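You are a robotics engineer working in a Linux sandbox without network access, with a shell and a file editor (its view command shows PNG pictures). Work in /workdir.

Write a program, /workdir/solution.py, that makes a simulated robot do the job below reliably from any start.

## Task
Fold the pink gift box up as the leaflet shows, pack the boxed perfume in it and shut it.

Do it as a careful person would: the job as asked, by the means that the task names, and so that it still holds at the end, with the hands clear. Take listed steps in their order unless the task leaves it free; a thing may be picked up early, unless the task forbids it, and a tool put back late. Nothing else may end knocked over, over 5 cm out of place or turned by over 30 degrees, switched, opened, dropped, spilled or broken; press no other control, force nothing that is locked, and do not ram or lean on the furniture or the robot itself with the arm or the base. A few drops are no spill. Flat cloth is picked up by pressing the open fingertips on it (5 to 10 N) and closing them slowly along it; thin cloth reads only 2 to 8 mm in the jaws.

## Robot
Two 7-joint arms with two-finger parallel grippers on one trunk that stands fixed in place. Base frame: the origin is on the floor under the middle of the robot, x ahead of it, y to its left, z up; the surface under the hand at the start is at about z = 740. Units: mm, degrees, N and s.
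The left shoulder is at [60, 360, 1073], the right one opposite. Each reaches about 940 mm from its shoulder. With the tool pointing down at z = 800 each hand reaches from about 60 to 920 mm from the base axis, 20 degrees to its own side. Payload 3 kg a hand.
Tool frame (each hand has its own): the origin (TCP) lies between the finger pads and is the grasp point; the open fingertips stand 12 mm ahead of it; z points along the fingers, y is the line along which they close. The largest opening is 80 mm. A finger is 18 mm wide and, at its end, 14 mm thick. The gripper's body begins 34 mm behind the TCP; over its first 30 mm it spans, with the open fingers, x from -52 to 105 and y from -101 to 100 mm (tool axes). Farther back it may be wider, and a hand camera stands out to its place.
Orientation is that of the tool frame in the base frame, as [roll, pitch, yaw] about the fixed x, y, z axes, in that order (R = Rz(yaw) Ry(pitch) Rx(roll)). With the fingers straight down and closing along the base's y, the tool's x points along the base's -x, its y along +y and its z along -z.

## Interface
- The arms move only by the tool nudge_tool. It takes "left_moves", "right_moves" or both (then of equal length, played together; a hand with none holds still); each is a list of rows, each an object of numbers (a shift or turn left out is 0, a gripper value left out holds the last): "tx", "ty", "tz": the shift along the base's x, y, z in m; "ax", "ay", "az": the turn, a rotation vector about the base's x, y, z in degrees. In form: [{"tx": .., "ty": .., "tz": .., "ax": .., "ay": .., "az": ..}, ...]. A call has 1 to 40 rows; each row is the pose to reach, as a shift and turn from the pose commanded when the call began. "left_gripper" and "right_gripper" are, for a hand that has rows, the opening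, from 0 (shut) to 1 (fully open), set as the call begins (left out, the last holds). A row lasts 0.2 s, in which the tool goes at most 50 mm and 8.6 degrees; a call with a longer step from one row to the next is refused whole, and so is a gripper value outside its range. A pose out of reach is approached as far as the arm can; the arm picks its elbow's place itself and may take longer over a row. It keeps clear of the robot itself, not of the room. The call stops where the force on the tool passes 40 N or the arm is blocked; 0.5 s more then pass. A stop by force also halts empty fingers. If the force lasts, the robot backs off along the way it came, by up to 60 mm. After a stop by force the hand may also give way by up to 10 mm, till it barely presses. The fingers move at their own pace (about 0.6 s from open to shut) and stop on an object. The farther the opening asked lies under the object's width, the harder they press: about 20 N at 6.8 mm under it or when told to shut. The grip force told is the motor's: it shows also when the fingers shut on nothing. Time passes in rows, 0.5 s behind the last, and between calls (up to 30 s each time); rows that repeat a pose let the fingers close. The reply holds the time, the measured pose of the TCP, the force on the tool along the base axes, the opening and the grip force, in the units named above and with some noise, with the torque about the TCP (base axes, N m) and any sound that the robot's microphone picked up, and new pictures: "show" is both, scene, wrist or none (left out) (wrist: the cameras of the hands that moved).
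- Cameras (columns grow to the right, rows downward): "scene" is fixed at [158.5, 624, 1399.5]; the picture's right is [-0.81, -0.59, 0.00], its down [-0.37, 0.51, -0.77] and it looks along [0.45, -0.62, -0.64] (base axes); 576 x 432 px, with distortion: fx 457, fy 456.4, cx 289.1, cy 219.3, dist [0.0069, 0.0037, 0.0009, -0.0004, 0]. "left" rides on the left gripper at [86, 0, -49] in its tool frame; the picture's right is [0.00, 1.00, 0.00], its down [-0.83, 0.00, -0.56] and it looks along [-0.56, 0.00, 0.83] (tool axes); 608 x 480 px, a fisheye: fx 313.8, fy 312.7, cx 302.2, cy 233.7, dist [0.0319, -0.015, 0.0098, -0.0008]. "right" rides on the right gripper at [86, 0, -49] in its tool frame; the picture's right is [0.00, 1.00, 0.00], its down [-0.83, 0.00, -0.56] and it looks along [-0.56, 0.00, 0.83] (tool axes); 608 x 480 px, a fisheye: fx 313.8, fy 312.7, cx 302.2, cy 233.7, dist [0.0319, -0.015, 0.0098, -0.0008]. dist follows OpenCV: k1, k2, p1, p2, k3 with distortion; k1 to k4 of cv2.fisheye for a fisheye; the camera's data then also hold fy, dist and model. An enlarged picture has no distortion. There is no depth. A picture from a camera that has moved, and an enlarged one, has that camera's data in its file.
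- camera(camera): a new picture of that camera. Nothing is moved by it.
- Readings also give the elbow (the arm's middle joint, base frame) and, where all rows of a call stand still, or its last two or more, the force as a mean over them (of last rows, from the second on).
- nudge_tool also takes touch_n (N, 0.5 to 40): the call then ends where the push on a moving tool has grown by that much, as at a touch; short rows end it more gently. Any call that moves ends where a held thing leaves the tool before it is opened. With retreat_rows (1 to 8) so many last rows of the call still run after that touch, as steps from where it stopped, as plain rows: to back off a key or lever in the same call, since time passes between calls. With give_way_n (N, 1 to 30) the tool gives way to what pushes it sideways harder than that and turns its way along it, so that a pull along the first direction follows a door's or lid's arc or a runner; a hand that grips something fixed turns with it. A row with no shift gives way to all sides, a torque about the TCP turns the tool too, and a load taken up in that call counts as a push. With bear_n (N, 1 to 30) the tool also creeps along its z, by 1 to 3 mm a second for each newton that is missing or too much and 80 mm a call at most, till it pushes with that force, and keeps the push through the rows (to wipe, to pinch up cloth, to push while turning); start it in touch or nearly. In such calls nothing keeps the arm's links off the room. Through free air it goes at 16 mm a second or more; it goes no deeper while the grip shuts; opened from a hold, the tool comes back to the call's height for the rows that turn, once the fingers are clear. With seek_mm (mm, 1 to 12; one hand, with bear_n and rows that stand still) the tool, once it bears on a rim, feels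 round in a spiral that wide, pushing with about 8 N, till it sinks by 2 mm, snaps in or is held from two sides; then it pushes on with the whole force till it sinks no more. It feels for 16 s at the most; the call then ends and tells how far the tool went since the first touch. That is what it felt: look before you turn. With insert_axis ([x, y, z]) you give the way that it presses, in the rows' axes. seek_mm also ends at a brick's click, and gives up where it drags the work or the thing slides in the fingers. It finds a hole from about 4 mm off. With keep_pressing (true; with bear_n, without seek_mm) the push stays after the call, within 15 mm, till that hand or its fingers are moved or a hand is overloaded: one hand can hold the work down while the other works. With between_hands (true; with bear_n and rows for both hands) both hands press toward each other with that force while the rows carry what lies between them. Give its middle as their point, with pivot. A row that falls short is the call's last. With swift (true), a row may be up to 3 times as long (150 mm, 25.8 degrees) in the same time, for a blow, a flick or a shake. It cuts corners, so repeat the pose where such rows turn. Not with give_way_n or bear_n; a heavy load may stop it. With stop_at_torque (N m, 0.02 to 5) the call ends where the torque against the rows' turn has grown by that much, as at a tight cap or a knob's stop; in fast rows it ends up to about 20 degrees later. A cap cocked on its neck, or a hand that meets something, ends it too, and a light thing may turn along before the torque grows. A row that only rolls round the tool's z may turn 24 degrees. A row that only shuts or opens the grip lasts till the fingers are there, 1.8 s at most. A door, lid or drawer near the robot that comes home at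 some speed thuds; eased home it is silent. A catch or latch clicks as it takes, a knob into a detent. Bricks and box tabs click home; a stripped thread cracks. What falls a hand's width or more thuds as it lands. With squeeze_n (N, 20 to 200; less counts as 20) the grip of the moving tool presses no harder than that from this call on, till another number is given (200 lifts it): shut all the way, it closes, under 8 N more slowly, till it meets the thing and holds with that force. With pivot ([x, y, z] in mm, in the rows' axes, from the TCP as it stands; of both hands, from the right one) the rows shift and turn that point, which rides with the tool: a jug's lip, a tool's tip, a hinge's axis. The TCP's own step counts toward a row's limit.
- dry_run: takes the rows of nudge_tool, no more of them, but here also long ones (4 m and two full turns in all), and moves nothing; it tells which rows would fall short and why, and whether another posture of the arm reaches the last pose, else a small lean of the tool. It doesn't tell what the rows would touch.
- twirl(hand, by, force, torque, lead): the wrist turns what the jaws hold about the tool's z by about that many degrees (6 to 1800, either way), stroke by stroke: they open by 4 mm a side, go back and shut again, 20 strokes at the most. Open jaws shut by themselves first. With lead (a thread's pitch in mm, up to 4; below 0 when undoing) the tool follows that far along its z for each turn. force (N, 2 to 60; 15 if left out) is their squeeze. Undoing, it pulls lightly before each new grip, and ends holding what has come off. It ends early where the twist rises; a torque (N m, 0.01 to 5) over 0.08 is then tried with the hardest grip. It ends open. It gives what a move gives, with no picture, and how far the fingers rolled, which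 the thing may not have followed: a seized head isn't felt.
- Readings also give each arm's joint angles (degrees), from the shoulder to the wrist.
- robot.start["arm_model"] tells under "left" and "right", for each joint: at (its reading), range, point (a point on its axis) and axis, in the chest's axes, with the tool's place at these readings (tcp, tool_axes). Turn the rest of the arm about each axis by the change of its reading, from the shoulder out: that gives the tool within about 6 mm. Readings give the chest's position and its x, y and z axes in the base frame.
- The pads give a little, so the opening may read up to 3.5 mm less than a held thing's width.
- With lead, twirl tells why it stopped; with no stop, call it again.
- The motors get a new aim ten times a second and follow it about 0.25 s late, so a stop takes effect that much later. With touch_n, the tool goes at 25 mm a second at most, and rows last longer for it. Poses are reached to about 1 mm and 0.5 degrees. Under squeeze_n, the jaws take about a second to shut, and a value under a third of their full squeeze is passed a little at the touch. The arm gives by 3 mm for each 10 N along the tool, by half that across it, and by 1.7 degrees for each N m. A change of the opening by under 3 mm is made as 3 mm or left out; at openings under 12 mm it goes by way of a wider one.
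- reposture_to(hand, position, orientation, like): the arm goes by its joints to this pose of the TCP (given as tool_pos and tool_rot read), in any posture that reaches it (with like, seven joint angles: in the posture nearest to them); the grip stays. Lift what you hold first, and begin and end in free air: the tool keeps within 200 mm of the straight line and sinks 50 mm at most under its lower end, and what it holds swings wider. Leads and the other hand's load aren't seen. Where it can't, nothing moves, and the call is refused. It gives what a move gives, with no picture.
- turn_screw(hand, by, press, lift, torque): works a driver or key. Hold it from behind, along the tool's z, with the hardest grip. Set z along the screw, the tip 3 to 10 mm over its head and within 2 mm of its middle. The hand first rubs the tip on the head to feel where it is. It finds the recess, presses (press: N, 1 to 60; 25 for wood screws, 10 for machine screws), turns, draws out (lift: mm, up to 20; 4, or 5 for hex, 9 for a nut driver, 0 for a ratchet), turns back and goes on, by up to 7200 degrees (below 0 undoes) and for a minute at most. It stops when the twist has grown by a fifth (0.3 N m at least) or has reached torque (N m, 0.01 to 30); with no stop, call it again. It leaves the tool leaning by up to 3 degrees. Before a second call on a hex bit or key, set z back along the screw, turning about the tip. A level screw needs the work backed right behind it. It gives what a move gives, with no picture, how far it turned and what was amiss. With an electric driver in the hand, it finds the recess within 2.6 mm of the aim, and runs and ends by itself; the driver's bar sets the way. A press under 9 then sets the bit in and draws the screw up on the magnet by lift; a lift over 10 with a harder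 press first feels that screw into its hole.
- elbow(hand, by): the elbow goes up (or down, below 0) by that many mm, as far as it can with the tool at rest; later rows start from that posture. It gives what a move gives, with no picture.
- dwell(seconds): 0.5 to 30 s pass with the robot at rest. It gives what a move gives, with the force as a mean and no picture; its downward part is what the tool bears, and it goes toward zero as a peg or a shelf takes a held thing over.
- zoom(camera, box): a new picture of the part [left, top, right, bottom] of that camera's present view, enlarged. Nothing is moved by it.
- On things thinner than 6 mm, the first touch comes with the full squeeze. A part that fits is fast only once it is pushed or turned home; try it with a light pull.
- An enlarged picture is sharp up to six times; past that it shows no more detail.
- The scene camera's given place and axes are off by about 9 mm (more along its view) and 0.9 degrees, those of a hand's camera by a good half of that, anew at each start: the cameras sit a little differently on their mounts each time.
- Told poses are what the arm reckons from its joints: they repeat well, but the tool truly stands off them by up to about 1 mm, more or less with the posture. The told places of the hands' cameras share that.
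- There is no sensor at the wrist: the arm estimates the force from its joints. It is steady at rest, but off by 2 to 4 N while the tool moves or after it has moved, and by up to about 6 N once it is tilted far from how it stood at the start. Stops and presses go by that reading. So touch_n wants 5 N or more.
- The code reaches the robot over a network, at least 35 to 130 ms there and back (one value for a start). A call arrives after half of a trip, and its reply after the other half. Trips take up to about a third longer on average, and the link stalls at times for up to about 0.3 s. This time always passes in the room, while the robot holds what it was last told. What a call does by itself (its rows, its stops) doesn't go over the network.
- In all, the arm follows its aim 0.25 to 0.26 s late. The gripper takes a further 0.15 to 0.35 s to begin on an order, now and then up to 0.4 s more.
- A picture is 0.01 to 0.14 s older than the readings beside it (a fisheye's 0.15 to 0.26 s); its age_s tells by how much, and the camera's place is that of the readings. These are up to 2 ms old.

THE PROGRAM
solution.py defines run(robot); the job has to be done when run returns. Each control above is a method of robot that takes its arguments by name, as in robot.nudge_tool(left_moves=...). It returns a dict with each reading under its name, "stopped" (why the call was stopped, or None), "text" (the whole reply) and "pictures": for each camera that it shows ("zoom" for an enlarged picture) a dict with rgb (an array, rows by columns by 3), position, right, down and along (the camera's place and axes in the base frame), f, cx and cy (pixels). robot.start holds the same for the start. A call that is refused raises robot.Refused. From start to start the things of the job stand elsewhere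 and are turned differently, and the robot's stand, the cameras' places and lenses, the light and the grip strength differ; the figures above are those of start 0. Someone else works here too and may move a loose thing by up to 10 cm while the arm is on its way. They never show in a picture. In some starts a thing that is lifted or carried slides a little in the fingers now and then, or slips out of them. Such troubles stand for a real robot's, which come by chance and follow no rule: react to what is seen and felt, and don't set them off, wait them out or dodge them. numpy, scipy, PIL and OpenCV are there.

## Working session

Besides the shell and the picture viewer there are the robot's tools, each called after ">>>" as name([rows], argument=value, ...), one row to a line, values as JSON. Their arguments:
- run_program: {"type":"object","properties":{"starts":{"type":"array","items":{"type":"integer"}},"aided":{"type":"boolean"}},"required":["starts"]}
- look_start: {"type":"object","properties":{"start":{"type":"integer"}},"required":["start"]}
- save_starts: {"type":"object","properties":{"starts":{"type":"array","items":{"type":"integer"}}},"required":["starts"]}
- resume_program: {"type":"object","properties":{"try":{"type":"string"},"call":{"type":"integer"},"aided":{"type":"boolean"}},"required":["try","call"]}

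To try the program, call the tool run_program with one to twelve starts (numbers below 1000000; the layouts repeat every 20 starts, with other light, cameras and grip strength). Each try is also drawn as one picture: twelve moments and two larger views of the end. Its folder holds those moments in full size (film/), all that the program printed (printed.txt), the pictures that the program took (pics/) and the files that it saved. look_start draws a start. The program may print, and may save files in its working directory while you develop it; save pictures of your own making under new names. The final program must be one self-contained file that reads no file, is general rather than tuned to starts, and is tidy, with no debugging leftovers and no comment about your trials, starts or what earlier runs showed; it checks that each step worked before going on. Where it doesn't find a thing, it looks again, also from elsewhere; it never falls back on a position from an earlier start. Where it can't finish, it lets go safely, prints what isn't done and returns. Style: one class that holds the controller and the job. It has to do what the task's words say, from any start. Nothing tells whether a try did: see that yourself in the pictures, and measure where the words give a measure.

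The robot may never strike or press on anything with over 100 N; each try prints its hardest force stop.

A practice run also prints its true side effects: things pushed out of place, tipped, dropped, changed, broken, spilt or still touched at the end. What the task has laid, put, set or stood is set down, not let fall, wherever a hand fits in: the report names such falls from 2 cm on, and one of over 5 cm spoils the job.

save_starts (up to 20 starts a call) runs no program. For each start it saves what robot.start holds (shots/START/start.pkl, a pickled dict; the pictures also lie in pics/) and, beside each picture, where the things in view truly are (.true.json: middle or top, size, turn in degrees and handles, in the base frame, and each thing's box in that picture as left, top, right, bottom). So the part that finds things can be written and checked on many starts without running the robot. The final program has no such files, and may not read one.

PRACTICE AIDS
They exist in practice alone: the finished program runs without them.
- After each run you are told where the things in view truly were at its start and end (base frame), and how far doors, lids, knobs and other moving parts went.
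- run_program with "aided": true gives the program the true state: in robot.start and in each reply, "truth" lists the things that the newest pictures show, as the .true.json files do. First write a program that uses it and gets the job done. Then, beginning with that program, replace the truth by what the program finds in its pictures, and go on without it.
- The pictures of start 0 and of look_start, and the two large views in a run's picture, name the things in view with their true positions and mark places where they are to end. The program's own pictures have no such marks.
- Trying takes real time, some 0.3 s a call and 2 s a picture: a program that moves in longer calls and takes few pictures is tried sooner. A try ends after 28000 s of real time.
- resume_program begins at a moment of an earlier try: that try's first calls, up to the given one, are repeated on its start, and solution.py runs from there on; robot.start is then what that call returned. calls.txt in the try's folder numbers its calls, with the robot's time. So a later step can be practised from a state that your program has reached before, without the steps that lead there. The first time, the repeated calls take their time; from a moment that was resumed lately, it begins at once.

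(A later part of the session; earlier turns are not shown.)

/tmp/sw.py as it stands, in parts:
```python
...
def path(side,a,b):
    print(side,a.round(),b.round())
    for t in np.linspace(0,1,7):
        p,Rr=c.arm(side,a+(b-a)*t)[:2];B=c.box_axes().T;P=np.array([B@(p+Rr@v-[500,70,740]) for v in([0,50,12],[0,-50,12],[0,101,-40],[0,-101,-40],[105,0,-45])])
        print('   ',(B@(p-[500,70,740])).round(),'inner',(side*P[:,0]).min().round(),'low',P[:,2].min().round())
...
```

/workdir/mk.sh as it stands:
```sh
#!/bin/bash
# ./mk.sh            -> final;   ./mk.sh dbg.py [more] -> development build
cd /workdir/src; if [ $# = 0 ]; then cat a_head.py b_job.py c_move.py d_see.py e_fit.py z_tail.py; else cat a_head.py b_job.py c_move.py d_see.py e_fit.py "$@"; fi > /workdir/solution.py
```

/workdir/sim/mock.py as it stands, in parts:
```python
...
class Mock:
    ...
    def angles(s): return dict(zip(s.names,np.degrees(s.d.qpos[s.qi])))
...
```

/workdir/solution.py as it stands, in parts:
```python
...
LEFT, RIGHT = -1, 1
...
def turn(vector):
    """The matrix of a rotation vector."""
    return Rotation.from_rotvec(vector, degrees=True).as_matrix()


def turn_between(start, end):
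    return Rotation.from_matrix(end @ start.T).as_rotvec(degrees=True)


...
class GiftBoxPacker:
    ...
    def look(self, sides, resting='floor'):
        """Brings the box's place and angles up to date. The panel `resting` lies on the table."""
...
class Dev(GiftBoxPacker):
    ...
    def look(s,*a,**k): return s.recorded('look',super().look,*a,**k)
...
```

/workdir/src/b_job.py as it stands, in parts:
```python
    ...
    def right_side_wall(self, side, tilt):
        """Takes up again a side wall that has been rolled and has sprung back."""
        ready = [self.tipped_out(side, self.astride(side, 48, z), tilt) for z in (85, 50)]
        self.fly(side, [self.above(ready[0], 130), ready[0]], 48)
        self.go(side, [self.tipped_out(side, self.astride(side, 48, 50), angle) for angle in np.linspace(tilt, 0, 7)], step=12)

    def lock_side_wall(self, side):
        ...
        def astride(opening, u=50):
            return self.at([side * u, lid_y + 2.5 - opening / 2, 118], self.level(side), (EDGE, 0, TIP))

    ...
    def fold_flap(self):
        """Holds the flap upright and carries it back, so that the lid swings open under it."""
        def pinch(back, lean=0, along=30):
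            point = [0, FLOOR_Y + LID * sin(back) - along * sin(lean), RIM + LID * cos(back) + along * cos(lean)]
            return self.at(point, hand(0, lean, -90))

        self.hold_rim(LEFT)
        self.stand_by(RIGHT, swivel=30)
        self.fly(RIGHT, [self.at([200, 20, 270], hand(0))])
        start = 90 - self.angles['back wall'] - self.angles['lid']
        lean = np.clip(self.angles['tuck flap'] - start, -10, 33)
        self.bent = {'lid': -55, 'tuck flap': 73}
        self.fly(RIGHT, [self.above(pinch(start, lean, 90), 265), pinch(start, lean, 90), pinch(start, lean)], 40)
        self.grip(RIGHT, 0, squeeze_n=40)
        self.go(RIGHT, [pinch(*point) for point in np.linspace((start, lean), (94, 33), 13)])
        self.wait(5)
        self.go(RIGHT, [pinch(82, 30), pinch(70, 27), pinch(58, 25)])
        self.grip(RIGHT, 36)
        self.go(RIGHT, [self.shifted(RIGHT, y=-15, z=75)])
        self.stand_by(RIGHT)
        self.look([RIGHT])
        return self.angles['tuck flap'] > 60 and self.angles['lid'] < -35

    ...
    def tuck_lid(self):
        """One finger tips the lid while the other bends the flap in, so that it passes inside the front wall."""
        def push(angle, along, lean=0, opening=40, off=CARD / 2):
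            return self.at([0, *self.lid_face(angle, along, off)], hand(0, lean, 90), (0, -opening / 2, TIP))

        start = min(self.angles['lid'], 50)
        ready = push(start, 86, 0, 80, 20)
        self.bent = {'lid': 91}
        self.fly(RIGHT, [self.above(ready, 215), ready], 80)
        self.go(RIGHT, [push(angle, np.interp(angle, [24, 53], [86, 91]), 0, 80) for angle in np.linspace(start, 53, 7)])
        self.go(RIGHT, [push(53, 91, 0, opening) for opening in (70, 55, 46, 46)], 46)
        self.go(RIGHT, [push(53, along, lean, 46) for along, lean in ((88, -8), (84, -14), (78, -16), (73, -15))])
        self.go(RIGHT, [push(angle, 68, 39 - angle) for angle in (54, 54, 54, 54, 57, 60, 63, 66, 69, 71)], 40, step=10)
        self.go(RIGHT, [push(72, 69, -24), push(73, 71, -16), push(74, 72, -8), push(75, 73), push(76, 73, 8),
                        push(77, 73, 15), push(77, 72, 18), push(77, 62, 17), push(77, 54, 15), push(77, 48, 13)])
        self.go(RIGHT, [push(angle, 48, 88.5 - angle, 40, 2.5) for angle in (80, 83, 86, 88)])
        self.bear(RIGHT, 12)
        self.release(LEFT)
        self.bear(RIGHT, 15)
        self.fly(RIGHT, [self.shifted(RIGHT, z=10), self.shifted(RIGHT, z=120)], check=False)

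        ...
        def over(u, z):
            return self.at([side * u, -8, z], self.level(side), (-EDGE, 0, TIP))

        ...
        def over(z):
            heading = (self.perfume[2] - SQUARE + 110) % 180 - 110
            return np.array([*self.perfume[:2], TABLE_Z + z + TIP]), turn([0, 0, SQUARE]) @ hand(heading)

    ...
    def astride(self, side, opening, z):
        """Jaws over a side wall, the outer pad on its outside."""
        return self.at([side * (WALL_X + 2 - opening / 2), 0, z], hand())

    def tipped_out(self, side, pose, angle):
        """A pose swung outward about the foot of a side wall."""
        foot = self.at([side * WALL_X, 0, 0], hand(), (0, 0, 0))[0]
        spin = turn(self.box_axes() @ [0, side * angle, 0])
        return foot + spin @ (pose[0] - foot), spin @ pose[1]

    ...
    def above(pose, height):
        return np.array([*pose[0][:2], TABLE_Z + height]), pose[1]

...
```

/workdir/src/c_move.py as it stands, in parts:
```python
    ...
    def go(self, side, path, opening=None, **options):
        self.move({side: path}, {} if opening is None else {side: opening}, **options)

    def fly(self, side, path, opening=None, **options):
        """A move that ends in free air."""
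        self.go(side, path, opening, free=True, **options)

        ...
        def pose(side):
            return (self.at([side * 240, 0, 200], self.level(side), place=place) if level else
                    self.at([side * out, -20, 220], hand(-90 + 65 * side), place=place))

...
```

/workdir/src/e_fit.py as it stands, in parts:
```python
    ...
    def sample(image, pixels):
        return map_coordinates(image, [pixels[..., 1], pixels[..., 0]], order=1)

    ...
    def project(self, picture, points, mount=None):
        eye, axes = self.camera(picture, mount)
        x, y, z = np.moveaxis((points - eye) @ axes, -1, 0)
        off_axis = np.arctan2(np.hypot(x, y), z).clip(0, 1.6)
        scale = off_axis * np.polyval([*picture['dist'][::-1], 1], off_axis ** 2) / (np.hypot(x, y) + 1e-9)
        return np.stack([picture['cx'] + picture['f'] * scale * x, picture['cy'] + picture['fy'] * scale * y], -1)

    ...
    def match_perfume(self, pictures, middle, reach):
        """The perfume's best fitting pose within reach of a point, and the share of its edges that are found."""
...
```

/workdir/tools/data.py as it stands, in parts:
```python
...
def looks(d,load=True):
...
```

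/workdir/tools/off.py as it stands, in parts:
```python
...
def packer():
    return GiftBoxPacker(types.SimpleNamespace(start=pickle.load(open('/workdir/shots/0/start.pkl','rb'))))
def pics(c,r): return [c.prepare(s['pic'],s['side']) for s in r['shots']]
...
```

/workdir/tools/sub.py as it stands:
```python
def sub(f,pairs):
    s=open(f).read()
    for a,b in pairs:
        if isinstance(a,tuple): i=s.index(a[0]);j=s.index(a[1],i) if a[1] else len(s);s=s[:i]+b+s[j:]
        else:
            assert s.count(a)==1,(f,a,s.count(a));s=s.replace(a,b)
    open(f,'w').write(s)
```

```bash
cd /workdir && cat > /tmp/p2.py <<'E'
import sys; sys.path.insert(0,'tools')
from sub import sub
sub('src/b_job.py',[
("self.angles['tuck flap'] > 60","self.angles['tuck flap'] > 40"),
("self.bent = {'lid': 91}","self.bent = {'lid': 91, 'tuck flap': 88}"),
])
E
python /tmp/p2.py && ./mk.sh && python - <<'E'
import ast,re
src=open('/workdir/solution.py').read();t=ast.parse(src)
names=set()
for n in ast.walk(t):
    if isinstance(n,(ast.FunctionDef,ast.ClassDef)): names.add(n.name)
    elif isinstance(n,ast.Name) and isinstance(n.ctx,ast.Store): names.add(n.id)
    elif isinstance(n,ast.Attribute) and isinstance(n.ctx,ast.Store): names.add(n.attr)
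    elif isinstance(n,ast.alias): names.add(n.asname or n.name)
    elif isinstance(n,ast.arg): names.add(n.arg)
print('once only:',[n for n in names if len(re.findall(r'\b'+re.escape(n)+r'\b',src))<2])
for f in ast.walk(t):
    if isinstance(f,ast.FunctionDef):
        st={n.id for n in ast.walk(f) if isinstance(n,ast.Name) and isinstance(n.ctx,ast.Store)}|{a.arg for a in f.args.args}
        ld={n.id for n in ast.walk(f) if isinstance(n,ast.Name) and isinstance(n.ctx,ast.Load)}
        if st-ld-{'_'}: print('unused in',f.name,st-ld-{'_'})
L=src.split('\n');print(len(L),'lines; long:',[(i+1,len(l)) for i,l in enumerate(L) if len(l)>120])
for i,l in enumerate(L):
    if '-----' in l or l.startswith('def run') : print(i+1,[x[:20] for x in L[i-3:i+2]])
print([l for l in L if 'print(' in l or 'open(' in l or 'truth' in l])
E
awk 'length>120{print FILENAME":"FNR": "$0}' src/[a-e]_*.py
```

```text
once only: ['__init__']
1259 lines; long: [(406, 127), (544, 121), (856, 122), (1087, 122), (1205, 121), (1230, 122)]
122 ['        self.viewpoi', '        self.bench =', '', '    # --------------', '']
556 ['        self.bear(RI', '        self.fly(RIG', '', '    # --------------', '']
702 ['            except (', '                prin', '', '    # --------------', '']
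772 ['    def lid_face(ang', '        return FLOOR', '', '    # --------------', '']
925 ['        return joint', '', '', '    # --------------', '']
1026 ['            self.per', '            self.und', '', '    # --------------', '']
1075 ['        share = peak', '        return offse', '', '    # --------------', '']
1257 ['    def grid(x, y, s', '        return np.mg', '', 'def run(robot):', '    GiftBoxPacker(ro']
["                print('Not done:', '; '.join(name for name, _ in steps[index:]))", "        print('The perfume is packed and the box is shut.')", "            print('Broken off:', reason)", "                print(f'The {SIDES[side]} hand is not clear:', reason)"]
src/b_job.py:285:         self.go(side, [self.tipped_out(side, self.astride(side, 48, 50), angle) for angle in np.linspace(tilt, 0, 7)], step=12)
src/b_job.py:423:         self.go(RIGHT, [push(angle, np.interp(angle, [24, 53], [86, 91]), 0, 80) for angle in np.linspace(start, 53, 7)])
src/c_move.py:85:             return np.linalg.norm(position - pose(side)[0]) < 15 and np.linalg.norm(turn_between(axes, pose(side)[1])) < 8
src/e_fit.py:63:                 for first, last in ((start + half, end + half), (start - half, end - half), (start - half, start + half)):
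src/e_fit.py:181:         scores = np.array([sum(self.sample(picture[colour], self.project(picture, points @ turn([0, 0, yaw]).T + shifts))
src/e_fit.py:206:             return [{name: angle} for angle in np.arange(105 if 'wing' in name else 92, -90 * (name == 'lid') - 4, -step)]
```

```bash
cd /workdir && export OMP_NUM_THREADS=1 OPENBLAS_NUM_THREADS=1 && cat > /tmp/p3.py <<'E'
import sys; sys.path.insert(0,'tools')
from sub import sub
sub('src/b_job.py',[
("""        ready = [self.tipped_out(side, self.astride(side, 48, z), tilt) for z in (85, 50)]
        self.fly(side, [self.above(ready[0], 130), ready[0]], 48)
        self.go(side, [self.tipped_out(side, self.astride(side, 48, 50), angle) for angle in np.linspace(tilt, 0, 7)], step=12)
""","""        def over(z, angle):
            return self.tipped_out(side, self.astride(side, 48, z), angle)

        self.fly(side, [self.above(over(85, tilt), 130), over(85, tilt)], 48)
        self.go(side, [over(50, angle) for angle in np.linspace(tilt, 0, 7)], step=12)
"""),
("[86, 91]), 0, 80) for angle in","[86, 91]), 0, 80)\n                        for angle in"),
])
sub('src/c_move.py',[
("return np.linalg.norm(position - pose(side)[0]) < 15 and np.linalg.norm(turn_between(axes, pose(side)[1])) < 8",
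 "return (np.linalg.norm(position - pose(side)[0]) < 15\n                    and np.linalg.norm(turn_between(axes, pose(side)[1])) < 8)")])
sub('src/e_fit.py',[
("(start - half, end - half), (start - half, start + half)):","(start - half, end - half),\n                                    (start - half, start + half)):"),
("""        scores = np.array([sum(self.sample(picture[colour], self.project(picture, points @ turn([0, 0, yaw]).T + shifts))
                               * weights for picture in pictures).sum(axis=1) for yaw in turns])
""","""        bodies = (points @ turn([0, 0, yaw]).T + shifts for yaw in turns)
        scores = np.array([sum(self.sample(picture[colour], self.project(picture, body)) * weights
                               for picture in pictures).sum(axis=1) for body in bodies])
"""),
("""            return [{name: angle} for angle in np.arange(105 if 'wing' in name else 92, -90 * (name == 'lid') - 4, -step)]
""","""            most, least = 105 if 'wing' in name else 92, -94 if name == 'lid' else -4
            return [{name: angle} for angle in np.arange(most, least, -step)]
""")])
s=open('src/c_move.py').read();open('src/c_move.py','w').write(s.rstrip('\n')+'\n')
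s=open('src/z_tail.py').read();open('src/z_tail.py','w').write('\n\n'+s.strip('\n')+'\n')
E
python /tmp/p3.py && ./mk.sh && awk 'length>120' solution.py | wc -l && tail -8 solution.py && grep -n -B3 -- "--- looking" solution.py && cat > /tmp/t10.py <<'E'
import sys;sys.path.insert(0,'/workdir/tools')
from off import *
R=looks('/workdir/runs/046_start29');r=[x for x in R if x['kind']=='look'][-3]
for name in ('far','black','grey'):
    c=packer();p=r['prior'];c.place=p['place'].copy();c.angles=dict(p['angles']);c.mounts=p['mounts'];c.bent={'lid':3}
    for s in r['shots']:
        if name=='black': s['pic']['rgb']=s['pic']['rgb']*0
        if name=='grey': s['pic']['rgb']=s['pic']['rgb']*0+128
    if name=='far': c.place=c.place+[0,-900,0]
    P=pics(c,r);c.pictures=lambda s:P
    try: c.look([RIGHT]);print(name,'found?!',c.place)
    except InterruptedError as e: print(name,e)
    print(c.match_perfume(P,(500,-900),150), c.match_perfume(P,(500,0),150))
E
python /tmp/t10.py
```

```text
0

    @staticmethod
    def grid(x, y, step):
        return np.mgrid[-x:x + 0.1:step, -y:y + 0.1:step, :1].reshape(3, -1).T


def run(robot):
    GiftBoxPacker(robot).run()
925-        joints[[4, 6]] = (joints[[4, 6]] + [180, 225]) % 360 - [180, 225]
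926-        return joints
927-
928:    # ------------------------------------------------------------------ looking
far the box is not in sight
(array([  308.8, -1061.8,   -15. ,     0. ,     0. ,    16. ]), np.float64(0.0)) (array([502. ,  86.8,  88. ,  -0. ,   0. ,  16.1]), np.float64(0.41379310344827586))
black the box is not in sight
(array([  308.8, -1061.8,   -15. ,     0. ,     0. ,    16. ]), np.float64(0.0)) (array([ 308.8, -161.8,  -15. ,    0. ,    0. ,   16. ]), np.float64(0.0))
grey the box is not in sight
(array([  308.8, -1061.8,   -15. ,     0. ,     0. ,    16. ]), np.float64(0.0)) (array([ 308.8, -161.8,  -15. ,    0. ,    0. ,   16. ]), np.float64(0.0))
```

>>> run_program(starts=[100,101,102,103,104,105,106,107,108,109], aided=false)

```text
start 100: the program ran to its end; ended at 623 s after 358 calls; force stops 0; side effects: none; picture: runs/047_start100/film.png
truly, at the start (base frame, mm): pink gift box middle [532.0, 154.0, 741.0], turned -79.0 degrees; boxed perfume middle [581.0, -165.0, 756.0], turned 160.0 degrees; pink gift box inside top [536.0, 154.0, 743.0], turned -79.0 degrees; pink gift box right inner wall middle [565.0, -25.0, 741.0], turned to 0.0 degrees (shut 90.0, open 0.0); pink gift box right wall top middle [559.0, 6.0, 741.0], turned to 0.0 degrees (shut 90.0, open 0.0); pink gift box left inner wall middle [499.0, 332.0, 741.0], turned to 0.0 degrees (shut 90.0, open 0.0); pink gift box left wall top middle [505.0, 301.0, 741.0], turned to 0.0 degrees (shut 90.0, open 0.0); pink gift box left front ear middle [432.0, 245.0, 741.0], turned to -0.0 degrees (shut 90.0, open 0.0); pink gift box right outer wall middle [553.0, 38.0, 741.0], turned to -0.0 degrees (shut 90.0, open 0.0); pink gift box left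 outer wall middle [511.0, 269.0, 741.0], turned to -0.0 degrees (shut 90.0, open 0.0); pink gift box right front ear middle [472.0, 32.0, 741.0], turned to -0.0 degrees (shut 90.0, open 0.0); pink gift box right back ear middle [632.0, 62.0, 741.0], turned to 0.0 degrees (shut 90.0, open 0.0); pink gift box left back ear middle [592.0, 275.0, 741.0], turned to 0.0 degrees (shut 90.0, open 0.0); pink gift box front wall middle [451.0, 138.0, 741.0], turned to 0.0 degrees (shut 90.0, open 0.0); pink gift box back wall middle [614.0, 169.0, 741.0], turned to -0.0 degrees (shut 90.0, open 0.0); pink gift box right lid wing middle [712.0, 87.0, 741.0], turned to 0.0 degrees (shut 90.0, open 0.0)
truly, at the end (base frame, mm): pink gift box right wall top middle [502.0, -27.0, 800.0], turned to 88.2 degrees (shut 90.0, open 0.0); pink gift box left wall top middle [502.0, 143.0, 800.0], turned to 87.8 degrees (shut 90.0, open 0.0); pink gift box right outer wall middle [502.0, -31.0, 771.0], turned to 89.5 degrees (shut 90.0, open 0.0); pink gift box right lid wing middle [502.0, -17.0, 776.0], turned to 95.7 degrees (shut 90.0, open 0.0); pink gift box right inner wall middle [502.0, -23.0, 771.0], turned to 91.1 degrees (shut 90.0, open 0.0); pink gift box left outer wall middle [502.0, 147.0, 771.0], turned to 89.5 degrees (shut 90.0, open 0.0); pink gift box left inner wall middle [502.0, 139.0, 771.0], turned to 91.5 degrees (shut 90.0, open 0.0); pink gift box left lid wing middle [503.0, 134.0, 776.0], turned to 93.3 degrees (shut 90.0, open 0.0); pink gift box lid middle [502.0, 58.0, 797.0], turned to 91.5 degrees (shut 90.0, open 0.0); pink gift box front wall middle [447.0, 58.0, 770.0], turned to 89.3 degrees (shut 90.0, open 0.0); pink gift box tuck flap middle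 [450.0, 58.0, 769.0], turned to 88.0 degrees (shut 90.0, open 0.0); pink gift box back wall middle [555.0, 58.0, 771.0], turned to 91.0 degrees (shut 90.0, open 0.0); gift box leaflet middle [905.0, 214.0, 873.0], turned -71.0 degrees
truly, parts that move: pink gift box right inner wall turns from 90 (shut) to 0 (open) degrees: 0 at the start, 0 to 115.6 on the way, 91.1 at the end; pink gift box right wall top turns from 90 (shut) to 0 (open) degrees: 0 at the start, -0.2 to 89.4 on the way, 88.2 at the end; pink gift box left inner wall turns from 90 (shut) to 0 (open) degrees: 0 at the start, 0 to 106.9 on the way, 91.5 at the end; pink gift box left wall top turns from 90 (shut) to 0 (open) degrees: 0 at the start, -0.2 to 98.8 on the way, 87.8 at the end; pink gift box left front ear turns from 90 (shut) to 0 (open) degrees: -0 at the start, -17.8 to 145.7 on the way, 89.5 at the end; pink gift box right outer wall turns from 90 (shut) to 0 (open) degrees: -0 at the start, -0.7 to 90.4 on the way, 89.5 at the end; pink gift box left outer wall turns from 90 (shut) to 0 (open) degrees: -0 at the start, -0.1 to 90.4 on the way, 89.5 at the end; pink gift box right front ear turns from 90 (shut) to 0 (open) degrees: -0 at the start, -17.8 to 148.5 on the way, 89.5 at the end
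The perfume is packed and the box is shut.

start 101: the program ran to its end; ended at 622 s after 352 calls; force stops 0; side effects: none; picture: runs/047_start101/film.png
truly, at the start (base frame, mm): pink gift box middle [476.0, 267.0, 741.0], turned -88.0 degrees; boxed perfume middle [526.0, -37.0, 756.0], turned -68.0 degrees; pink gift box inside top [480.0, 267.0, 743.0], turned -88.0 degrees; pink gift box left wall top middle [471.0, 417.0, 741.0], turned to 0.0 degrees (shut 90.0, open 0.0); pink gift box left outer wall middle [472.0, 384.0, 741.0], turned to -0.0 degrees (shut 90.0, open 0.0); pink gift box left inner wall middle [470.0, 448.0, 741.0], turned to 0.0 degrees (shut 90.0, open 0.0); pink gift box left front ear middle [391.0, 373.0, 741.0], turned to -0.0 degrees (shut 90.0, open 0.0); pink gift box left back ear middle [554.0, 378.0, 741.0], turned to 0.0 degrees (shut 90.0, open 0.0); pink gift box front wall middle [393.0, 265.0, 741.0], turned to 0.0 degrees (shut 90.0, open 0.0); pink gift box back wall middle [559.0, 269.0, 741.0], turned to -0.0 degrees (shut 90.0, open 0.0); pink gift box left lid wing middle [638.0, 370.0, 741.0], turned to 0.0 degrees (shut 90.0, open 0.0); pink gift box lid middle [640.0, 272.0, 741.0], turned to -0.0 degrees (shut 90.0, open 0.0); pink gift box right inner wall middle [481.0, 85.0, 741.0], turned to 0.0 degrees (shut 90.0, open 0.0); pink gift box right front ear middle [397.0, 156.0, 741.0], turned to -0.0 degrees (shut 90.0, open 0.0); pink gift box right outer wall middle [479.0, 149.0, 741.0], turned to -0.0 degrees (shut 90.0, open 0.0); pink gift box right wall top middle [480.0, 117.0, 741.0], turned to 0.0 degrees (shut 90.0, open 0.0)
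truly, at the end (base frame, mm): pink gift box right wall top middle [499.0, -12.0, 800.0], turned to 86.8 degrees (shut 90.0, open 0.0); pink gift box left wall top middle [504.0, 158.0, 799.0], turned to 94.9 degrees (shut 90.0, open 0.0); pink gift box right outer wall middle [498.0, -16.0, 771.0], turned to 89.5 degrees (shut 90.0, open 0.0); pink gift box right lid wing middle [500.0, -3.0, 776.0], turned to 91.8 degrees (shut 90.0, open 0.0); pink gift box right inner wall middle [499.0, -8.0, 771.0], turned to 92.5 degrees (shut 90.0, open 0.0); pink gift box left outer wall middle [504.0, 161.0, 771.0], turned to 89.6 degrees (shut 90.0, open 0.0); pink gift box left inner wall middle [504.0, 155.0, 770.0], turned to 84.8 degrees (shut 90.0, open 0.0); pink gift box left lid wing middle [505.0, 148.0, 776.0], turned to 94.7 degrees (shut 90.0, open 0.0); pink gift box lid middle [502.0, 73.0, 797.0], turned to 91.5 degrees (shut 90.0, open 0.0); pink gift box tuck flap middle [450.0, 75.0, 770.0], turned to 88.0 degrees (shut 90.0, open 0.0); pink gift box front wall middle [447.0, 75.0, 770.0], turned to 89.6 degrees (shut 90.0, open 0.0); pink gift box back wall middle [555.0, 71.0, 771.0], turned to 90.8 degrees (shut 90.0, open 0.0); blue lead middle [687.0, -390.0, 742.0]; gift box leaflet middle [900.0, 245.0, 873.0], turned -96.0 degrees
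truly, parts that move: pink gift box left wall top turns from 90 (shut) to 0 (open) degrees: 0 at the start, -0.2 to 99.3 on the way, 94.9 at the end; pink gift box left outer wall turns from 90 (shut) to 0 (open) degrees: -0 at the start, -0.1 to 90.4 on the way, 89.6 at the end; pink gift box left inner wall turns from 90 (shut) to 0 (open) degrees: 0 at the start, 0 to 100 on the way, 84.8 at the end; pink gift box left front ear turns from 90 (shut) to 0 (open) degrees: -0 at the start, -14.6 to 145.2 on the way, 89.5 at the end; pink gift box left back ear turns from 90 (shut) to 0 (open) degrees: 0 at the start, -19 to 142.4 on the way, 89.5 at the end; pink gift box front wall turns from 90 (shut) to 0 (open) degrees: 0 at the start, 0 to 143.4 on the way, 89.6 at the end; pink gift box back wall turns from 90 (shut) to 0 (open) degrees: -0 at the start, -0.4 to 144.8 on the way, 90.8 at the end; pink gift box left lid wing turns from 90 (shut) to 0 (open) degrees: 0 at the start, 0 to 163 on the way, 94.7 at the end
The perfume is packed and the box is shut.

start 102: the program ran to its end; ended at 655 s after 376 calls; force stops 0; side effects: none; picture: runs/047_start102/film.png
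truly, at the start (base frame, mm): pink gift box middle [396.0, 89.0, 741.0], turned -118.0 degrees; boxed perfume middle [387.0, -276.0, 756.0], turned 97.0 degrees; pink gift box inside top [399.0, 88.0, 743.0], turned -118.0 degrees; pink gift box left back ear middle [518.0, 148.0, 741.0], turned to 0.0 degrees (shut 90.0, open 0.0); pink gift box left lid wing middle [587.0, 100.0, 741.0], turned to 0.0 degrees (shut 90.0, open 0.0); pink gift box left wall top middle [465.0, 222.0, 741.0], turned to 0.0 degrees (shut 90.0, open 0.0); pink gift box left outer wall middle [450.0, 194.0, 741.0], turned to -0.0 degrees (shut 90.0, open 0.0); pink gift box left inner wall middle [480.0, 250.0, 741.0], turned to 0.0 degrees (shut 90.0, open 0.0); pink gift box back wall middle [469.0, 51.0, 741.0], turned to -0.0 degrees (shut 90.0, open 0.0); pink gift box lid middle [541.0, 13.0, 741.0], turned to -0.0 degrees (shut 90.0, open 0.0); pink gift box left front ear middle [374.0, 223.0, 741.0], turned to -0.0 degrees (shut 90.0, open 0.0); pink gift box tuck flap middle [610.0, -23.0, 741.0], turned to -0.0 degrees (shut 90.0, open 0.0); gift box leaflet middle [822.0, 90.0, 873.0], turned -85.0 degrees; pink gift box front wall middle [322.0, 128.0, 741.0], turned to 0.0 degrees (shut 90.0, open 0.0); pink gift box right lid wing middle [496.0, -74.0, 741.0], turned to 0.0 degrees (shut 90.0, open 0.0); pink gift box right back ear middle [418.0, -45.0, 741.0], turned to 0.0 degrees (shut 90.0, open 0.0)
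truly, at the end (base frame, mm): pink gift box right wall top middle [506.0, -18.0, 800.0], turned to 87.4 degrees (shut 90.0, open 0.0); pink gift box left wall top middle [502.0, 153.0, 800.0], turned to 88.5 degrees (shut 90.0, open 0.0); pink gift box right outer wall middle [506.0, -21.0, 771.0], turned to 89.5 degrees (shut 90.0, open 0.0); pink gift box right lid wing middle [506.0, -7.0, 776.0], turned to 95.7 degrees (shut 90.0, open 0.0); pink gift box right inner wall middle [505.0, -14.0, 771.0], turned to 91.9 degrees (shut 90.0, open 0.0); pink gift box left outer wall middle [502.0, 156.0, 771.0], turned to 89.5 degrees (shut 90.0, open 0.0); pink gift box left inner wall middle [502.0, 149.0, 771.0], turned to 90.8 degrees (shut 90.0, open 0.0); pink gift box left lid wing middle [503.0, 143.0, 776.0], turned to 94.0 degrees (shut 90.0, open 0.0); pink gift box lid middle [504.0, 67.0, 797.0], turned to 91.5 degrees (shut 90.0, open 0.0); pink gift box front wall middle [450.0, 66.0, 770.0], turned to 89.4 degrees (shut 90.0, open 0.0); pink gift box tuck flap middle [453.0, 67.0, 769.0], turned to 88.1 degrees (shut 90.0, open 0.0); pink gift box back wall middle [557.0, 68.0, 771.0], turned to 91.0 degrees (shut 90.0, open 0.0); gift box leaflet middle [822.0, 90.0, 873.0], turned -85.0 degrees; purple pyjama top middle [825.0, -364.0, 784.0], its own corners (two of the hem, then the upper outer ends) [[919.0, -366.0, 743.0], [813.0, -382.0, 742.0], [918.0, -244.0, 752.0], [887.0, -431.0, 741.0]], the middle of its top edge [719.0, -322.0, 744.0], 12% lying open
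truly, parts that move: pink gift box left back ear turns from 90 (shut) to 0 (open) degrees: 0 at the start, -18 to 144.1 on the way, 89.5 at the end; pink gift box left lid wing turns from 90 (shut) to 0 (open) degrees: 0 at the start, -0.1 to 162.2 on the way, 94 at the end; pink gift box left wall top turns from 90 (shut) to 0 (open) degrees: 0 at the start, -0.2 to 99.3 on the way, 88.5 at the end; pink gift box left outer wall turns from 90 (shut) to 0 (open) degrees: -0 at the start, -0 to 90.4 on the way, 89.5 at the end; pink gift box left inner wall turns from 90 (shut) to 0 (open) degrees: 0 at the start, 0 to 108 on the way, 90.8 at the end; pink gift box back wall turns from 90 (shut) to 0 (open) degrees: -0 at the start, -0.6 to 144.4 on the way, 91 at the end; pink gift box lid turns from 90 (shut) to 0 (open) degrees: -0 at the start, -92.8 to 91.5 on the way, 91.5 at the end; pink gift box left front ear turns from 90 (shut) to 0 (open) degrees: -0 at the start, -16.8 to 144.8 on the way, 89.5 at the end
The perfume is packed and the box is shut.

start 103: the program ran to its end; ended at 646 s after 375 calls; force stops 1, the hardest at 40 N; side effects: none; picture: runs/047_start103/film.png
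truly, at the start (base frame, mm): pink gift box middle [447.0, 87.0, 741.0], turned -55.0 degrees; boxed perfume middle [438.0, -158.0, 756.0], turned 4.0 degrees; pink gift box inside top [450.0, 89.0, 743.0], turned -55.0 degrees; pink gift box left back ear middle [451.0, 223.0, 741.0], turned to 0.0 degrees (shut 90.0, open 0.0); pink gift box left lid wing middle [525.0, 262.0, 741.0], turned to 0.0 degrees (shut 90.0, open 0.0); pink gift box back wall middle [515.0, 135.0, 741.0], turned to -0.0 degrees (shut 90.0, open 0.0); pink gift box lid middle [581.0, 182.0, 741.0], turned to -0.0 degrees (shut 90.0, open 0.0); pink gift box left outer wall middle [379.0, 183.0, 741.0], turned to -0.0 degrees (shut 90.0, open 0.0); pink gift box left wall top middle [360.0, 209.0, 741.0], turned to 0.0 degrees (shut 90.0, open 0.0); pink gift box tuck flap middle [645.0, 227.0, 741.0], turned to -0.0 degrees (shut 90.0, open 0.0); pink gift box left inner wall middle [342.0, 235.0, 741.0], turned to 0.0 degrees (shut 90.0, open 0.0); pink gift box right inner wall middle [552.0, -61.0, 741.0], turned to 0.0 degrees (shut 90.0, open 0.0); blue plug middle [723.0, -470.0, 745.0], turned -89.0 degrees; pink gift box right lid wing middle [638.0, 102.0, 741.0], turned to 0.0 degrees (shut 90.0, open 0.0); pink gift box right back ear middle [576.0, 45.0, 741.0], turned to 0.0 degrees (shut 90.0, open 0.0); purple pyjama top middle [896.0, -282.0, 784.0], its own corners (two of the hem, then the upper outer ends) [[990.0, -272.0, 743.0], [886.0, -302.0, 742.0], [974.0, -152.0, 752.0], [966.0, -341.0, 741.0]], the middle of its top edge [786.0, -253.0, 744.0], 12% lying open
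truly, at the end (base frame, mm): pink gift box right wall top middle [500.0, -6.0, 800.0], turned to 87.5 degrees (shut 90.0, open 0.0); pink gift box left wall top middle [505.0, 164.0, 799.0], turned to 94.3 degrees (shut 90.0, open 0.0); pink gift box right outer wall middle [500.0, -9.0, 771.0], turned to 89.5 degrees (shut 90.0, open 0.0); pink gift box right lid wing middle [501.0, 3.0, 776.0], turned to 91.5 degrees (shut 90.0, open 0.0); pink gift box right inner wall middle [500.0, -2.0, 771.0], turned to 91.8 degrees (shut 90.0, open 0.0); pink gift box left outer wall middle [505.0, 168.0, 771.0], turned to 89.5 degrees (shut 90.0, open 0.0); pink gift box left inner wall middle [505.0, 160.0, 771.0], turned to 85.0 degrees (shut 90.0, open 0.0); pink gift box left lid wing middle [505.0, 155.0, 776.0], turned to 93.0 degrees (shut 90.0, open 0.0); pink gift box lid middle [503.0, 79.0, 797.0], turned to 91.5 degrees (shut 90.0, open 0.0); pink gift box front wall middle [448.0, 81.0, 770.0], turned to 89.5 degrees (shut 90.0, open 0.0); pink gift box back wall middle [556.0, 77.0, 771.0], turned to 91.0 degrees (shut 90.0, open 0.0); gift box leaflet middle [822.0, 93.0, 873.0], turned -90.0 degrees
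truly, parts that move: pink gift box left back ear turns from 90 (shut) to 0 (open) degrees: 0 at the start, -15.9 to 141.7 on the way, 89.5 at the end; pink gift box left lid wing turns from 90 (shut) to 0 (open) degrees: 0 at the start, -0.4 to 167.6 on the way, 93 at the end; pink gift box back wall turns from 90 (shut) to 0 (open) degrees: -0 at the start, -0.7 to 143.5 on the way, 91 at the end; pink gift box lid turns from 90 (shut) to 0 (open) degrees: -0 at the start, -91.5 to 91.5 on the way, 91.5 at the end; pink gift box left outer wall turns from 90 (shut) to 0 (open) degrees: -0 at the start, -0 to 90.4 on the way, 89.5 at the end; pink gift box left wall top turns from 90 (shut) to 0 (open) degrees: 0 at the start, -0.2 to 99.4 on the way, 94.3 at the end; pink gift box tuck flap turns from 90 (shut) to 0 (open) degrees: -0 at the start, -6.1 to 126.4 on the way, 88 at the end; pink gift box left inner wall turns from 90 (shut) to 0 (open) degrees: 0 at the start, 0 to 108.2 on the way, 85 at the end
The perfume is packed and the box is shut.

start 104: the program ran to its end; ended at 624 s after 356 calls; force stops 0; side effects: none; picture: runs/047_start104/film.png
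truly, at the start (base frame, mm): pink gift box middle [485.0, 164.0, 741.0], turned -67.0 degrees; boxed perfume middle [530.0, -226.0, 756.0], turned -30.0 degrees; pink gift box inside top [488.0, 166.0, 743.0], turned -67.0 degrees; pink gift box left wall top middle [425.0, 302.0, 741.0], turned to 0.0 degrees (shut 90.0, open 0.0); pink gift box left inner wall middle [413.0, 331.0, 741.0], turned to 0.0 degrees (shut 90.0, open 0.0); pink gift box left outer wall middle [438.0, 272.0, 741.0], turned to -0.0 degrees (shut 90.0, open 0.0); pink gift box left back ear middle [517.0, 296.0, 741.0], turned to 0.0 degrees (shut 90.0, open 0.0); pink gift box left front ear middle [367.0, 232.0, 741.0], turned to -0.0 degrees (shut 90.0, open 0.0); pink gift box left lid wing middle [597.0, 319.0, 741.0], turned to 0.0 degrees (shut 90.0, open 0.0); pink gift box back wall middle [561.0, 197.0, 741.0], turned to -0.0 degrees (shut 90.0, open 0.0); pink gift box lid middle [636.0, 229.0, 741.0], turned to -0.0 degrees (shut 90.0, open 0.0); pink gift box front wall middle [409.0, 131.0, 741.0], turned to 0.0 degrees (shut 90.0, open 0.0); pink gift box right inner wall middle [556.0, -3.0, 741.0], turned to 0.0 degrees (shut 90.0, open 0.0); pink gift box right wall top middle [544.0, 26.0, 741.0], turned to 0.0 degrees (shut 90.0, open 0.0); pink gift box tuck flap middle [707.0, 260.0, 741.0], turned to -0.0 degrees (shut 90.0, open 0.0); pink gift box right back ear middle [603.0, 97.0, 741.0], turned to 0.0 degrees (shut 90.0, open 0.0)
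truly, at the end (base frame, mm): pink gift box right wall top middle [501.0, -31.0, 800.0], turned to 87.6 degrees (shut 90.0, open 0.0); pink gift box left wall top middle [502.0, 140.0, 800.0], turned to 88.2 degrees (shut 90.0, open 0.0); pink gift box right outer wall middle [501.0, -34.0, 771.0], turned to 89.5 degrees (shut 90.0, open 0.0); pink gift box right lid wing middle [502.0, -20.0, 776.0], turned to 95.3 degrees (shut 90.0, open 0.0); pink gift box right inner wall middle [501.0, -27.0, 771.0], turned to 91.7 degrees (shut 90.0, open 0.0); pink gift box left outer wall middle [502.0, 143.0, 771.0], turned to 89.5 degrees (shut 90.0, open 0.0); pink gift box left inner wall middle [502.0, 136.0, 771.0], turned to 91.1 degrees (shut 90.0, open 0.0); pink gift box left lid wing middle [502.0, 130.0, 776.0], turned to 93.8 degrees (shut 90.0, open 0.0); pink gift box lid middle [502.0, 55.0, 797.0], turned to 91.5 degrees (shut 90.0, open 0.0); pink gift box front wall middle [447.0, 55.0, 770.0], turned to 89.4 degrees (shut 90.0, open 0.0); pink gift box tuck flap middle [450.0, 55.0, 769.0], turned to 88.1 degrees (shut 90.0, open 0.0); pink gift box back wall middle [555.0, 54.0, 771.0], turned to 91.0 degrees (shut 90.0, open 0.0); gift box leaflet middle [913.0, 178.0, 873.0], turned -87.0 degrees; blue lead middle [690.0, -469.0, 742.0]
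truly, parts that move: pink gift box left wall top turns from 90 (shut) to 0 (open) degrees: 0 at the start, -0.2 to 98.9 on the way, 88.2 at the end; pink gift box left inner wall turns from 90 (shut) to 0 (open) degrees: 0 at the start, 0 to 108.4 on the way, 91.1 at the end; pink gift box left outer wall turns from 90 (shut) to 0 (open) degrees: -0 at the start, -0.1 to 90.5 on the way, 89.5 at the end; pink gift box left back ear turns from 90 (shut) to 0 (open) degrees: 0 at the start, -20.6 to 143.1 on the way, 89.5 at the end; pink gift box left front ear turns from 90 (shut) to 0 (open) degrees: -0 at the start, -15.4 to 145.6 on the way, 89.5 at the end; pink gift box left lid wing turns from 90 (shut) to 0 (open) degrees: 0 at the start, -0.1 to 166.8 on the way, 93.8 at the end; pink gift box back wall turns from 90 (shut) to 0 (open) degrees: -0 at the start, -0.5 to 145.4 on the way, 91 at the end; pink gift box lid turns from 90 (shut) to 0 (open) degrees: -0 at the start, -92.6 to 91.5 on the way, 91.5 at the end
The perfume is packed and the box is shut.

start 105: the program ran to its end; ended at 666 s after 369 calls; force stops 0; side effects: none; picture: runs/047_start105/film.png
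truly, at the start (base frame, mm): pink gift box middle [534.0, 7.0, 741.0], turned -116.0 degrees; boxed perfume middle [543.0, -265.0, 756.0], turned -115.0 degrees; pink gift box inside top [537.0, 6.0, 743.0], turned -116.0 degrees; pink gift box left inner wall middle [612.0, 171.0, 741.0], turned to 0.0 degrees (shut 90.0, open 0.0); pink gift box left wall top middle [598.0, 143.0, 741.0], turned to 0.0 degrees (shut 90.0, open 0.0); pink gift box left front ear middle [507.0, 140.0, 741.0], turned to -0.0 degrees (shut 90.0, open 0.0); pink gift box left outer wall middle [584.0, 113.0, 741.0], turned to -0.0 degrees (shut 90.0, open 0.0); pink gift box left back ear middle [654.0, 70.0, 741.0], turned to 0.0 degrees (shut 90.0, open 0.0); pink gift box front wall middle [459.0, 43.0, 741.0], turned to 0.0 degrees (shut 90.0, open 0.0); pink gift box back wall middle [609.0, -29.0, 741.0], turned to -0.0 degrees (shut 90.0, open 0.0); pink gift box left lid wing middle [725.0, 25.0, 741.0], turned to 0.0 degrees (shut 90.0, open 0.0); pink gift box right inner wall middle [455.0, -157.0, 741.0], turned to 0.0 degrees (shut 90.0, open 0.0); pink gift box right back ear middle [560.0, -126.0, 741.0], turned to 0.0 degrees (shut 90.0, open 0.0); pink gift box right lid wing middle [640.0, -152.0, 741.0], turned to 0.0 degrees (shut 90.0, open 0.0); pink gift box right wall top middle [469.0, -128.0, 741.0], turned to 0.0 degrees (shut 90.0, open 0.0); pink gift box lid middle [682.0, -64.0, 741.0], turned to -0.0 degrees (shut 90.0, open 0.0)
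truly, at the end (base frame, mm): pink gift box right wall top middle [500.0, -10.0, 800.0], turned to 87.3 degrees (shut 90.0, open 0.0); pink gift box left wall top middle [505.0, 160.0, 799.0], turned to 94.4 degrees (shut 90.0, open 0.0); pink gift box right outer wall middle [500.0, -14.0, 771.0], turned to 89.5 degrees (shut 90.0, open 0.0); pink gift box right lid wing middle [501.0, -2.0, 776.0], turned to 90.2 degrees (shut 90.0, open 0.0); pink gift box right inner wall middle [500.0, -7.0, 771.0], turned to 92.0 degrees (shut 90.0, open 0.0); pink gift box left outer wall middle [506.0, 163.0, 771.0], turned to 89.5 degrees (shut 90.0, open 0.0); pink gift box left lid wing middle [506.0, 152.0, 776.0], turned to 88.9 degrees (shut 90.0, open 0.0); pink gift box left inner wall middle [505.0, 156.0, 770.0], turned to 84.9 degrees (shut 90.0, open 0.0); pink gift box lid middle [503.0, 75.0, 797.0], turned to 91.5 degrees (shut 90.0, open 0.0); pink gift box front wall middle [449.0, 76.0, 770.0], turned to 89.4 degrees (shut 90.0, open 0.0); pink gift box tuck flap middle [452.0, 76.0, 769.0], turned to 88.0 degrees (shut 90.0, open 0.0); pink gift box back wall middle [556.0, 73.0, 771.0], turned to 91.0 degrees (shut 90.0, open 0.0)
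truly, parts that move: pink gift box left inner wall turns from 90 (shut) to 0 (open) degrees: 0 at the start, 0 to 101.6 on the way, 84.9 at the end; pink gift box left wall top turns from 90 (shut) to 0 (open) degrees: 0 at the start, -0.2 to 98.4 on the way, 94.4 at the end; pink gift box left front ear turns from 90 (shut) to 0 (open) degrees: -0 at the start, -14.8 to 144.7 on the way, 89.5 at the end; pink gift box left outer wall turns from 90 (shut) to 0 (open) degrees: -0 at the start, -0 to 90.4 on the way, 89.5 at the end; pink gift box left back ear turns from 90 (shut) to 0 (open) degrees: 0 at the start, -17.4 to 141.4 on the way, 89.5 at the end; pink gift box front wall turns from 90 (shut) to 0 (open) degrees: 0 at the start, 0 to 143.5 on the way, 89.4 at the end; pink gift box back wall turns from 90 (shut) to 0 (open) degrees: -0 at the start, -0.7 to 144.1 on the way, 91 at the end; pink gift box left lid wing turns from 90 (shut) to 0 (open) degrees: 0 at the start, -0.1 to 164.1 on the way, 88.9 at the end
The perfume is packed and the box is shut.

start 106: the program ran to its end; ended at 691 s after 375 calls; force stops 1, the hardest at 43 N; side effects: none; picture: runs/047_start106/film.png
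truly, at the start (base frame, mm): pink gift box middle [367.0, 229.0, 741.0], turned -74.0 degrees; boxed perfume middle [421.0, -158.0, 756.0], turned -41.0 degrees; pink gift box inside top [371.0, 230.0, 743.0], turned -74.0 degrees; pink gift box left lid wing middle [499.0, 368.0, 741.0], turned to 0.0 degrees (shut 90.0, open 0.0); pink gift box left back ear middle [416.0, 356.0, 741.0], turned to 0.0 degrees (shut 90.0, open 0.0); pink gift box lid middle [526.0, 274.0, 741.0], turned to -0.0 degrees (shut 90.0, open 0.0); pink gift box left wall top middle [326.0, 373.0, 741.0], turned to 0.0 degrees (shut 90.0, open 0.0); pink gift box left outer wall middle [335.0, 342.0, 741.0], turned to -0.0 degrees (shut 90.0, open 0.0); pink gift box right inner wall middle [417.0, 54.0, 741.0], turned to 0.0 degrees (shut 90.0, open 0.0); pink gift box left inner wall middle [318.0, 403.0, 741.0], turned to 0.0 degrees (shut 90.0, open 0.0); pink gift box back wall middle [447.0, 252.0, 741.0], turned to -0.0 degrees (shut 90.0, open 0.0); pink gift box tuck flap middle [600.0, 295.0, 741.0], turned to -0.0 degrees (shut 90.0, open 0.0); pink gift box right wall top middle [409.0, 85.0, 741.0], turned to 0.0 degrees (shut 90.0, open 0.0); pink gift box right outer wall middle [400.0, 116.0, 741.0], turned to -0.0 degrees (shut 90.0, open 0.0); pink gift box right back ear middle [476.0, 147.0, 741.0], turned to 0.0 degrees (shut 90.0, open 0.0); pink gift box left front ear middle [259.0, 311.0, 741.0], turned to -0.0 degrees (shut 90.0, open 0.0)
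truly, at the end (base frame, mm): pink gift box right wall top middle [453.0, -8.0, 800.0], turned to 88.3 degrees (shut 90.0, open 0.0); pink gift box left wall top middle [455.0, 162.0, 799.0], turned to 94.5 degrees (shut 90.0, open 0.0); pink gift box right outer wall middle [453.0, -12.0, 771.0], turned to 89.5 degrees (shut 90.0, open 0.0); pink gift box right lid wing middle [454.0, 1.0, 776.0], turned to 92.1 degrees (shut 90.0, open 0.0); pink gift box right inner wall middle [454.0, -5.0, 771.0], turned to 91.0 degrees (shut 90.0, open 0.0); pink gift box left outer wall middle [456.0, 165.0, 771.0], turned to 89.5 degrees (shut 90.0, open 0.0); pink gift box left inner wall middle [455.0, 158.0, 770.0], turned to 84.8 degrees (shut 90.0, open 0.0); pink gift box left lid wing middle [456.0, 151.0, 776.0], turned to 96.2 degrees (shut 90.0, open 0.0); pink gift box lid middle [455.0, 77.0, 797.0], turned to 91.5 degrees (shut 90.0, open 0.0); pink gift box front wall middle [400.0, 77.0, 770.0], turned to 89.4 degrees (shut 90.0, open 0.0); pink gift box tuck flap middle [403.0, 77.0, 769.0], turned to 88.0 degrees (shut 90.0, open 0.0); pink gift box back wall middle [508.0, 76.0, 771.0], turned to 91.0 degrees (shut 90.0, open 0.0); gift box leaflet middle [781.0, 205.0, 873.0], turned -93.0 degrees; blue lead middle [575.0, -475.0, 742.0]
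truly, parts that move: pink gift box left lid wing turns from 90 (shut) to 0 (open) degrees: 0 at the start, -0.4 to 167.2 on the way, 96.2 at the end; pink gift box left back ear turns from 90 (shut) to 0 (open) degrees: 0 at the start, -19.4 to 143.3 on the way, 89.5 at the end; pink gift box lid turns from 90 (shut) to 0 (open) degrees: -0 at the start, -91.7 to 91.5 on the way, 91.5 at the end; pink gift box left wall top turns from 90 (shut) to 0 (open) degrees: 0 at the start, -0.2 to 98.7 on the way, 94.5 at the end; pink gift box left outer wall turns from 90 (shut) to 0 (open) degrees: -0 at the start, -0.1 to 90.4 on the way, 89.5 at the end; pink gift box right inner wall turns from 90 (shut) to 0 (open) degrees: 0 at the start, 0 to 116.1 on the way, 91 at the end; pink gift box left inner wall turns from 90 (shut) to 0 (open) degrees: 0 at the start, 0 to 108.4 on the way, 84.8 at the end; pink gift box back wall turns from 90 (shut) to 0 (open) degrees: -0 at the start, -0.5 to 144.9 on the way, 91 at the end
The perfume is packed and the box is shut.

start 107: the program ran to its end; ended at 643 s after 348 calls; force stops 0; side effects: none; picture: runs/047_start107/film.png
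truly, at the start (base frame, mm): pink gift box middle [431.0, 168.0, 741.0], turned -133.0 degrees; boxed perfume middle [458.0, -166.0, 756.0], turned -88.0 degrees; pink gift box inside top [434.0, 165.0, 743.0], turned -133.0 degrees; pink gift box right lid wing middle [483.0, -17.0, 741.0], turned to 0.0 degrees (shut 90.0, open 0.0); pink gift box right back ear middle [416.0, 33.0, 741.0], turned to 0.0 degrees (shut 90.0, open 0.0); pink gift box lid middle [550.0, 55.0, 741.0], turned to -0.0 degrees (shut 90.0, open 0.0); pink gift box tuck flap middle [607.0, 2.0, 741.0], turned to -0.0 degrees (shut 90.0, open 0.0); pink gift box back wall middle [491.0, 111.0, 741.0], turned to -0.0 degrees (shut 90.0, open 0.0); pink gift box left outer wall middle [511.0, 253.0, 741.0], turned to -0.0 degrees (shut 90.0, open 0.0); pink gift box left front ear middle [446.0, 303.0, 741.0], turned to -0.0 degrees (shut 90.0, open 0.0); pink gift box left wall top middle [534.0, 277.0, 741.0], turned to 0.0 degrees (shut 90.0, open 0.0); pink gift box right outer wall middle [350.0, 82.0, 741.0], turned to -0.0 degrees (shut 90.0, open 0.0); pink gift box right wall top middle [328.0, 59.0, 741.0], turned to 0.0 degrees (shut 90.0, open 0.0); pink gift box left inner wall middle [555.0, 300.0, 741.0], turned to 0.0 degrees (shut 90.0, open 0.0); pink gift box right inner wall middle [306.0, 36.0, 741.0], turned to 0.0 degrees (shut 90.0, open 0.0); pink gift box front wall middle [371.0, 225.0, 741.0], turned to 0.0 degrees (shut 90.0, open 0.0)
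truly, at the end (base frame, mm): pink gift box right wall top middle [497.0, -24.0, 800.0], turned to 87.8 degrees (shut 90.0, open 0.0); pink gift box left wall top middle [507.0, 147.0, 800.0], turned to 89.7 degrees (shut 90.0, open 0.0); pink gift box right outer wall middle [497.0, -27.0, 771.0], turned to 89.5 degrees (shut 90.0, open 0.0); pink gift box right lid wing middle [499.0, -14.0, 776.0], turned to 93.9 degrees (shut 90.0, open 0.0); pink gift box right inner wall middle [497.0, -20.0, 771.0], turned to 91.5 degrees (shut 90.0, open 0.0); pink gift box left outer wall middle [507.0, 150.0, 771.0], turned to 89.5 degrees (shut 90.0, open 0.0); pink gift box left inner wall middle [506.0, 143.0, 771.0], turned to 89.6 degrees (shut 90.0, open 0.0); pink gift box left lid wing middle [507.0, 136.0, 776.0], turned to 96.3 degrees (shut 90.0, open 0.0); pink gift box lid middle [502.0, 62.0, 797.0], turned to 91.5 degrees (shut 90.0, open 0.0); pink gift box front wall middle [448.0, 65.0, 770.0], turned to 89.4 degrees (shut 90.0, open 0.0); pink gift box tuck flap middle [451.0, 64.0, 769.0], turned to 88.0 degrees (shut 90.0, open 0.0); pink gift box back wall middle [555.0, 59.0, 771.0], turned to 91.0 degrees (shut 90.0, open 0.0); gift box leaflet middle [880.0, 245.0, 873.0], turned -85.0 degrees; blue lead middle [560.0, -467.0, 742.0]; blue plug middle [668.0, -444.0, 745.0], turned -96.0 degrees
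truly, parts that move: pink gift box right lid wing turns from 90 (shut) to 0 (open) degrees: 0 at the start, -0.1 to 163.4 on the way, 93.9 at the end; pink gift box right back ear turns from 90 (shut) to 0 (open) degrees: 0 at the start, -21.5 to 141.7 on the way, 89.5 at the end; pink gift box lid turns from 90 (shut) to 0 (open) degrees: -0 at the start, -93.4 to 91.5 on the way, 91.5 at the end; pink gift box tuck flap turns from 90 (shut) to 0 (open) degrees: -0 at the start, -5.6 to 127.1 on the way, 88 at the end; pink gift box back wall turns from 90 (shut) to 0 (open) degrees: -0 at the start, -0.7 to 145.7 on the way, 91 at the end; pink gift box left outer wall turns from 90 (shut) to 0 (open) degrees: -0 at the start, -0 to 90.4 on the way, 89.5 at the end; pink gift box left front ear turns from 90 (shut) to 0 (open) degrees: -0 at the start, -14.4 to 146.7 on the way, 89.5 at the end; pink gift box left wall top turns from 90 (shut) to 0 (open) degrees: 0 at the start, -0.2 to 99.1 on the way, 89.7 at the end
The perfume is packed and the box is shut.

start 108: the program ran to its end; ended at 646 s after 375 calls; force stops 0; side effects: none; picture: runs/047_start108/film.png
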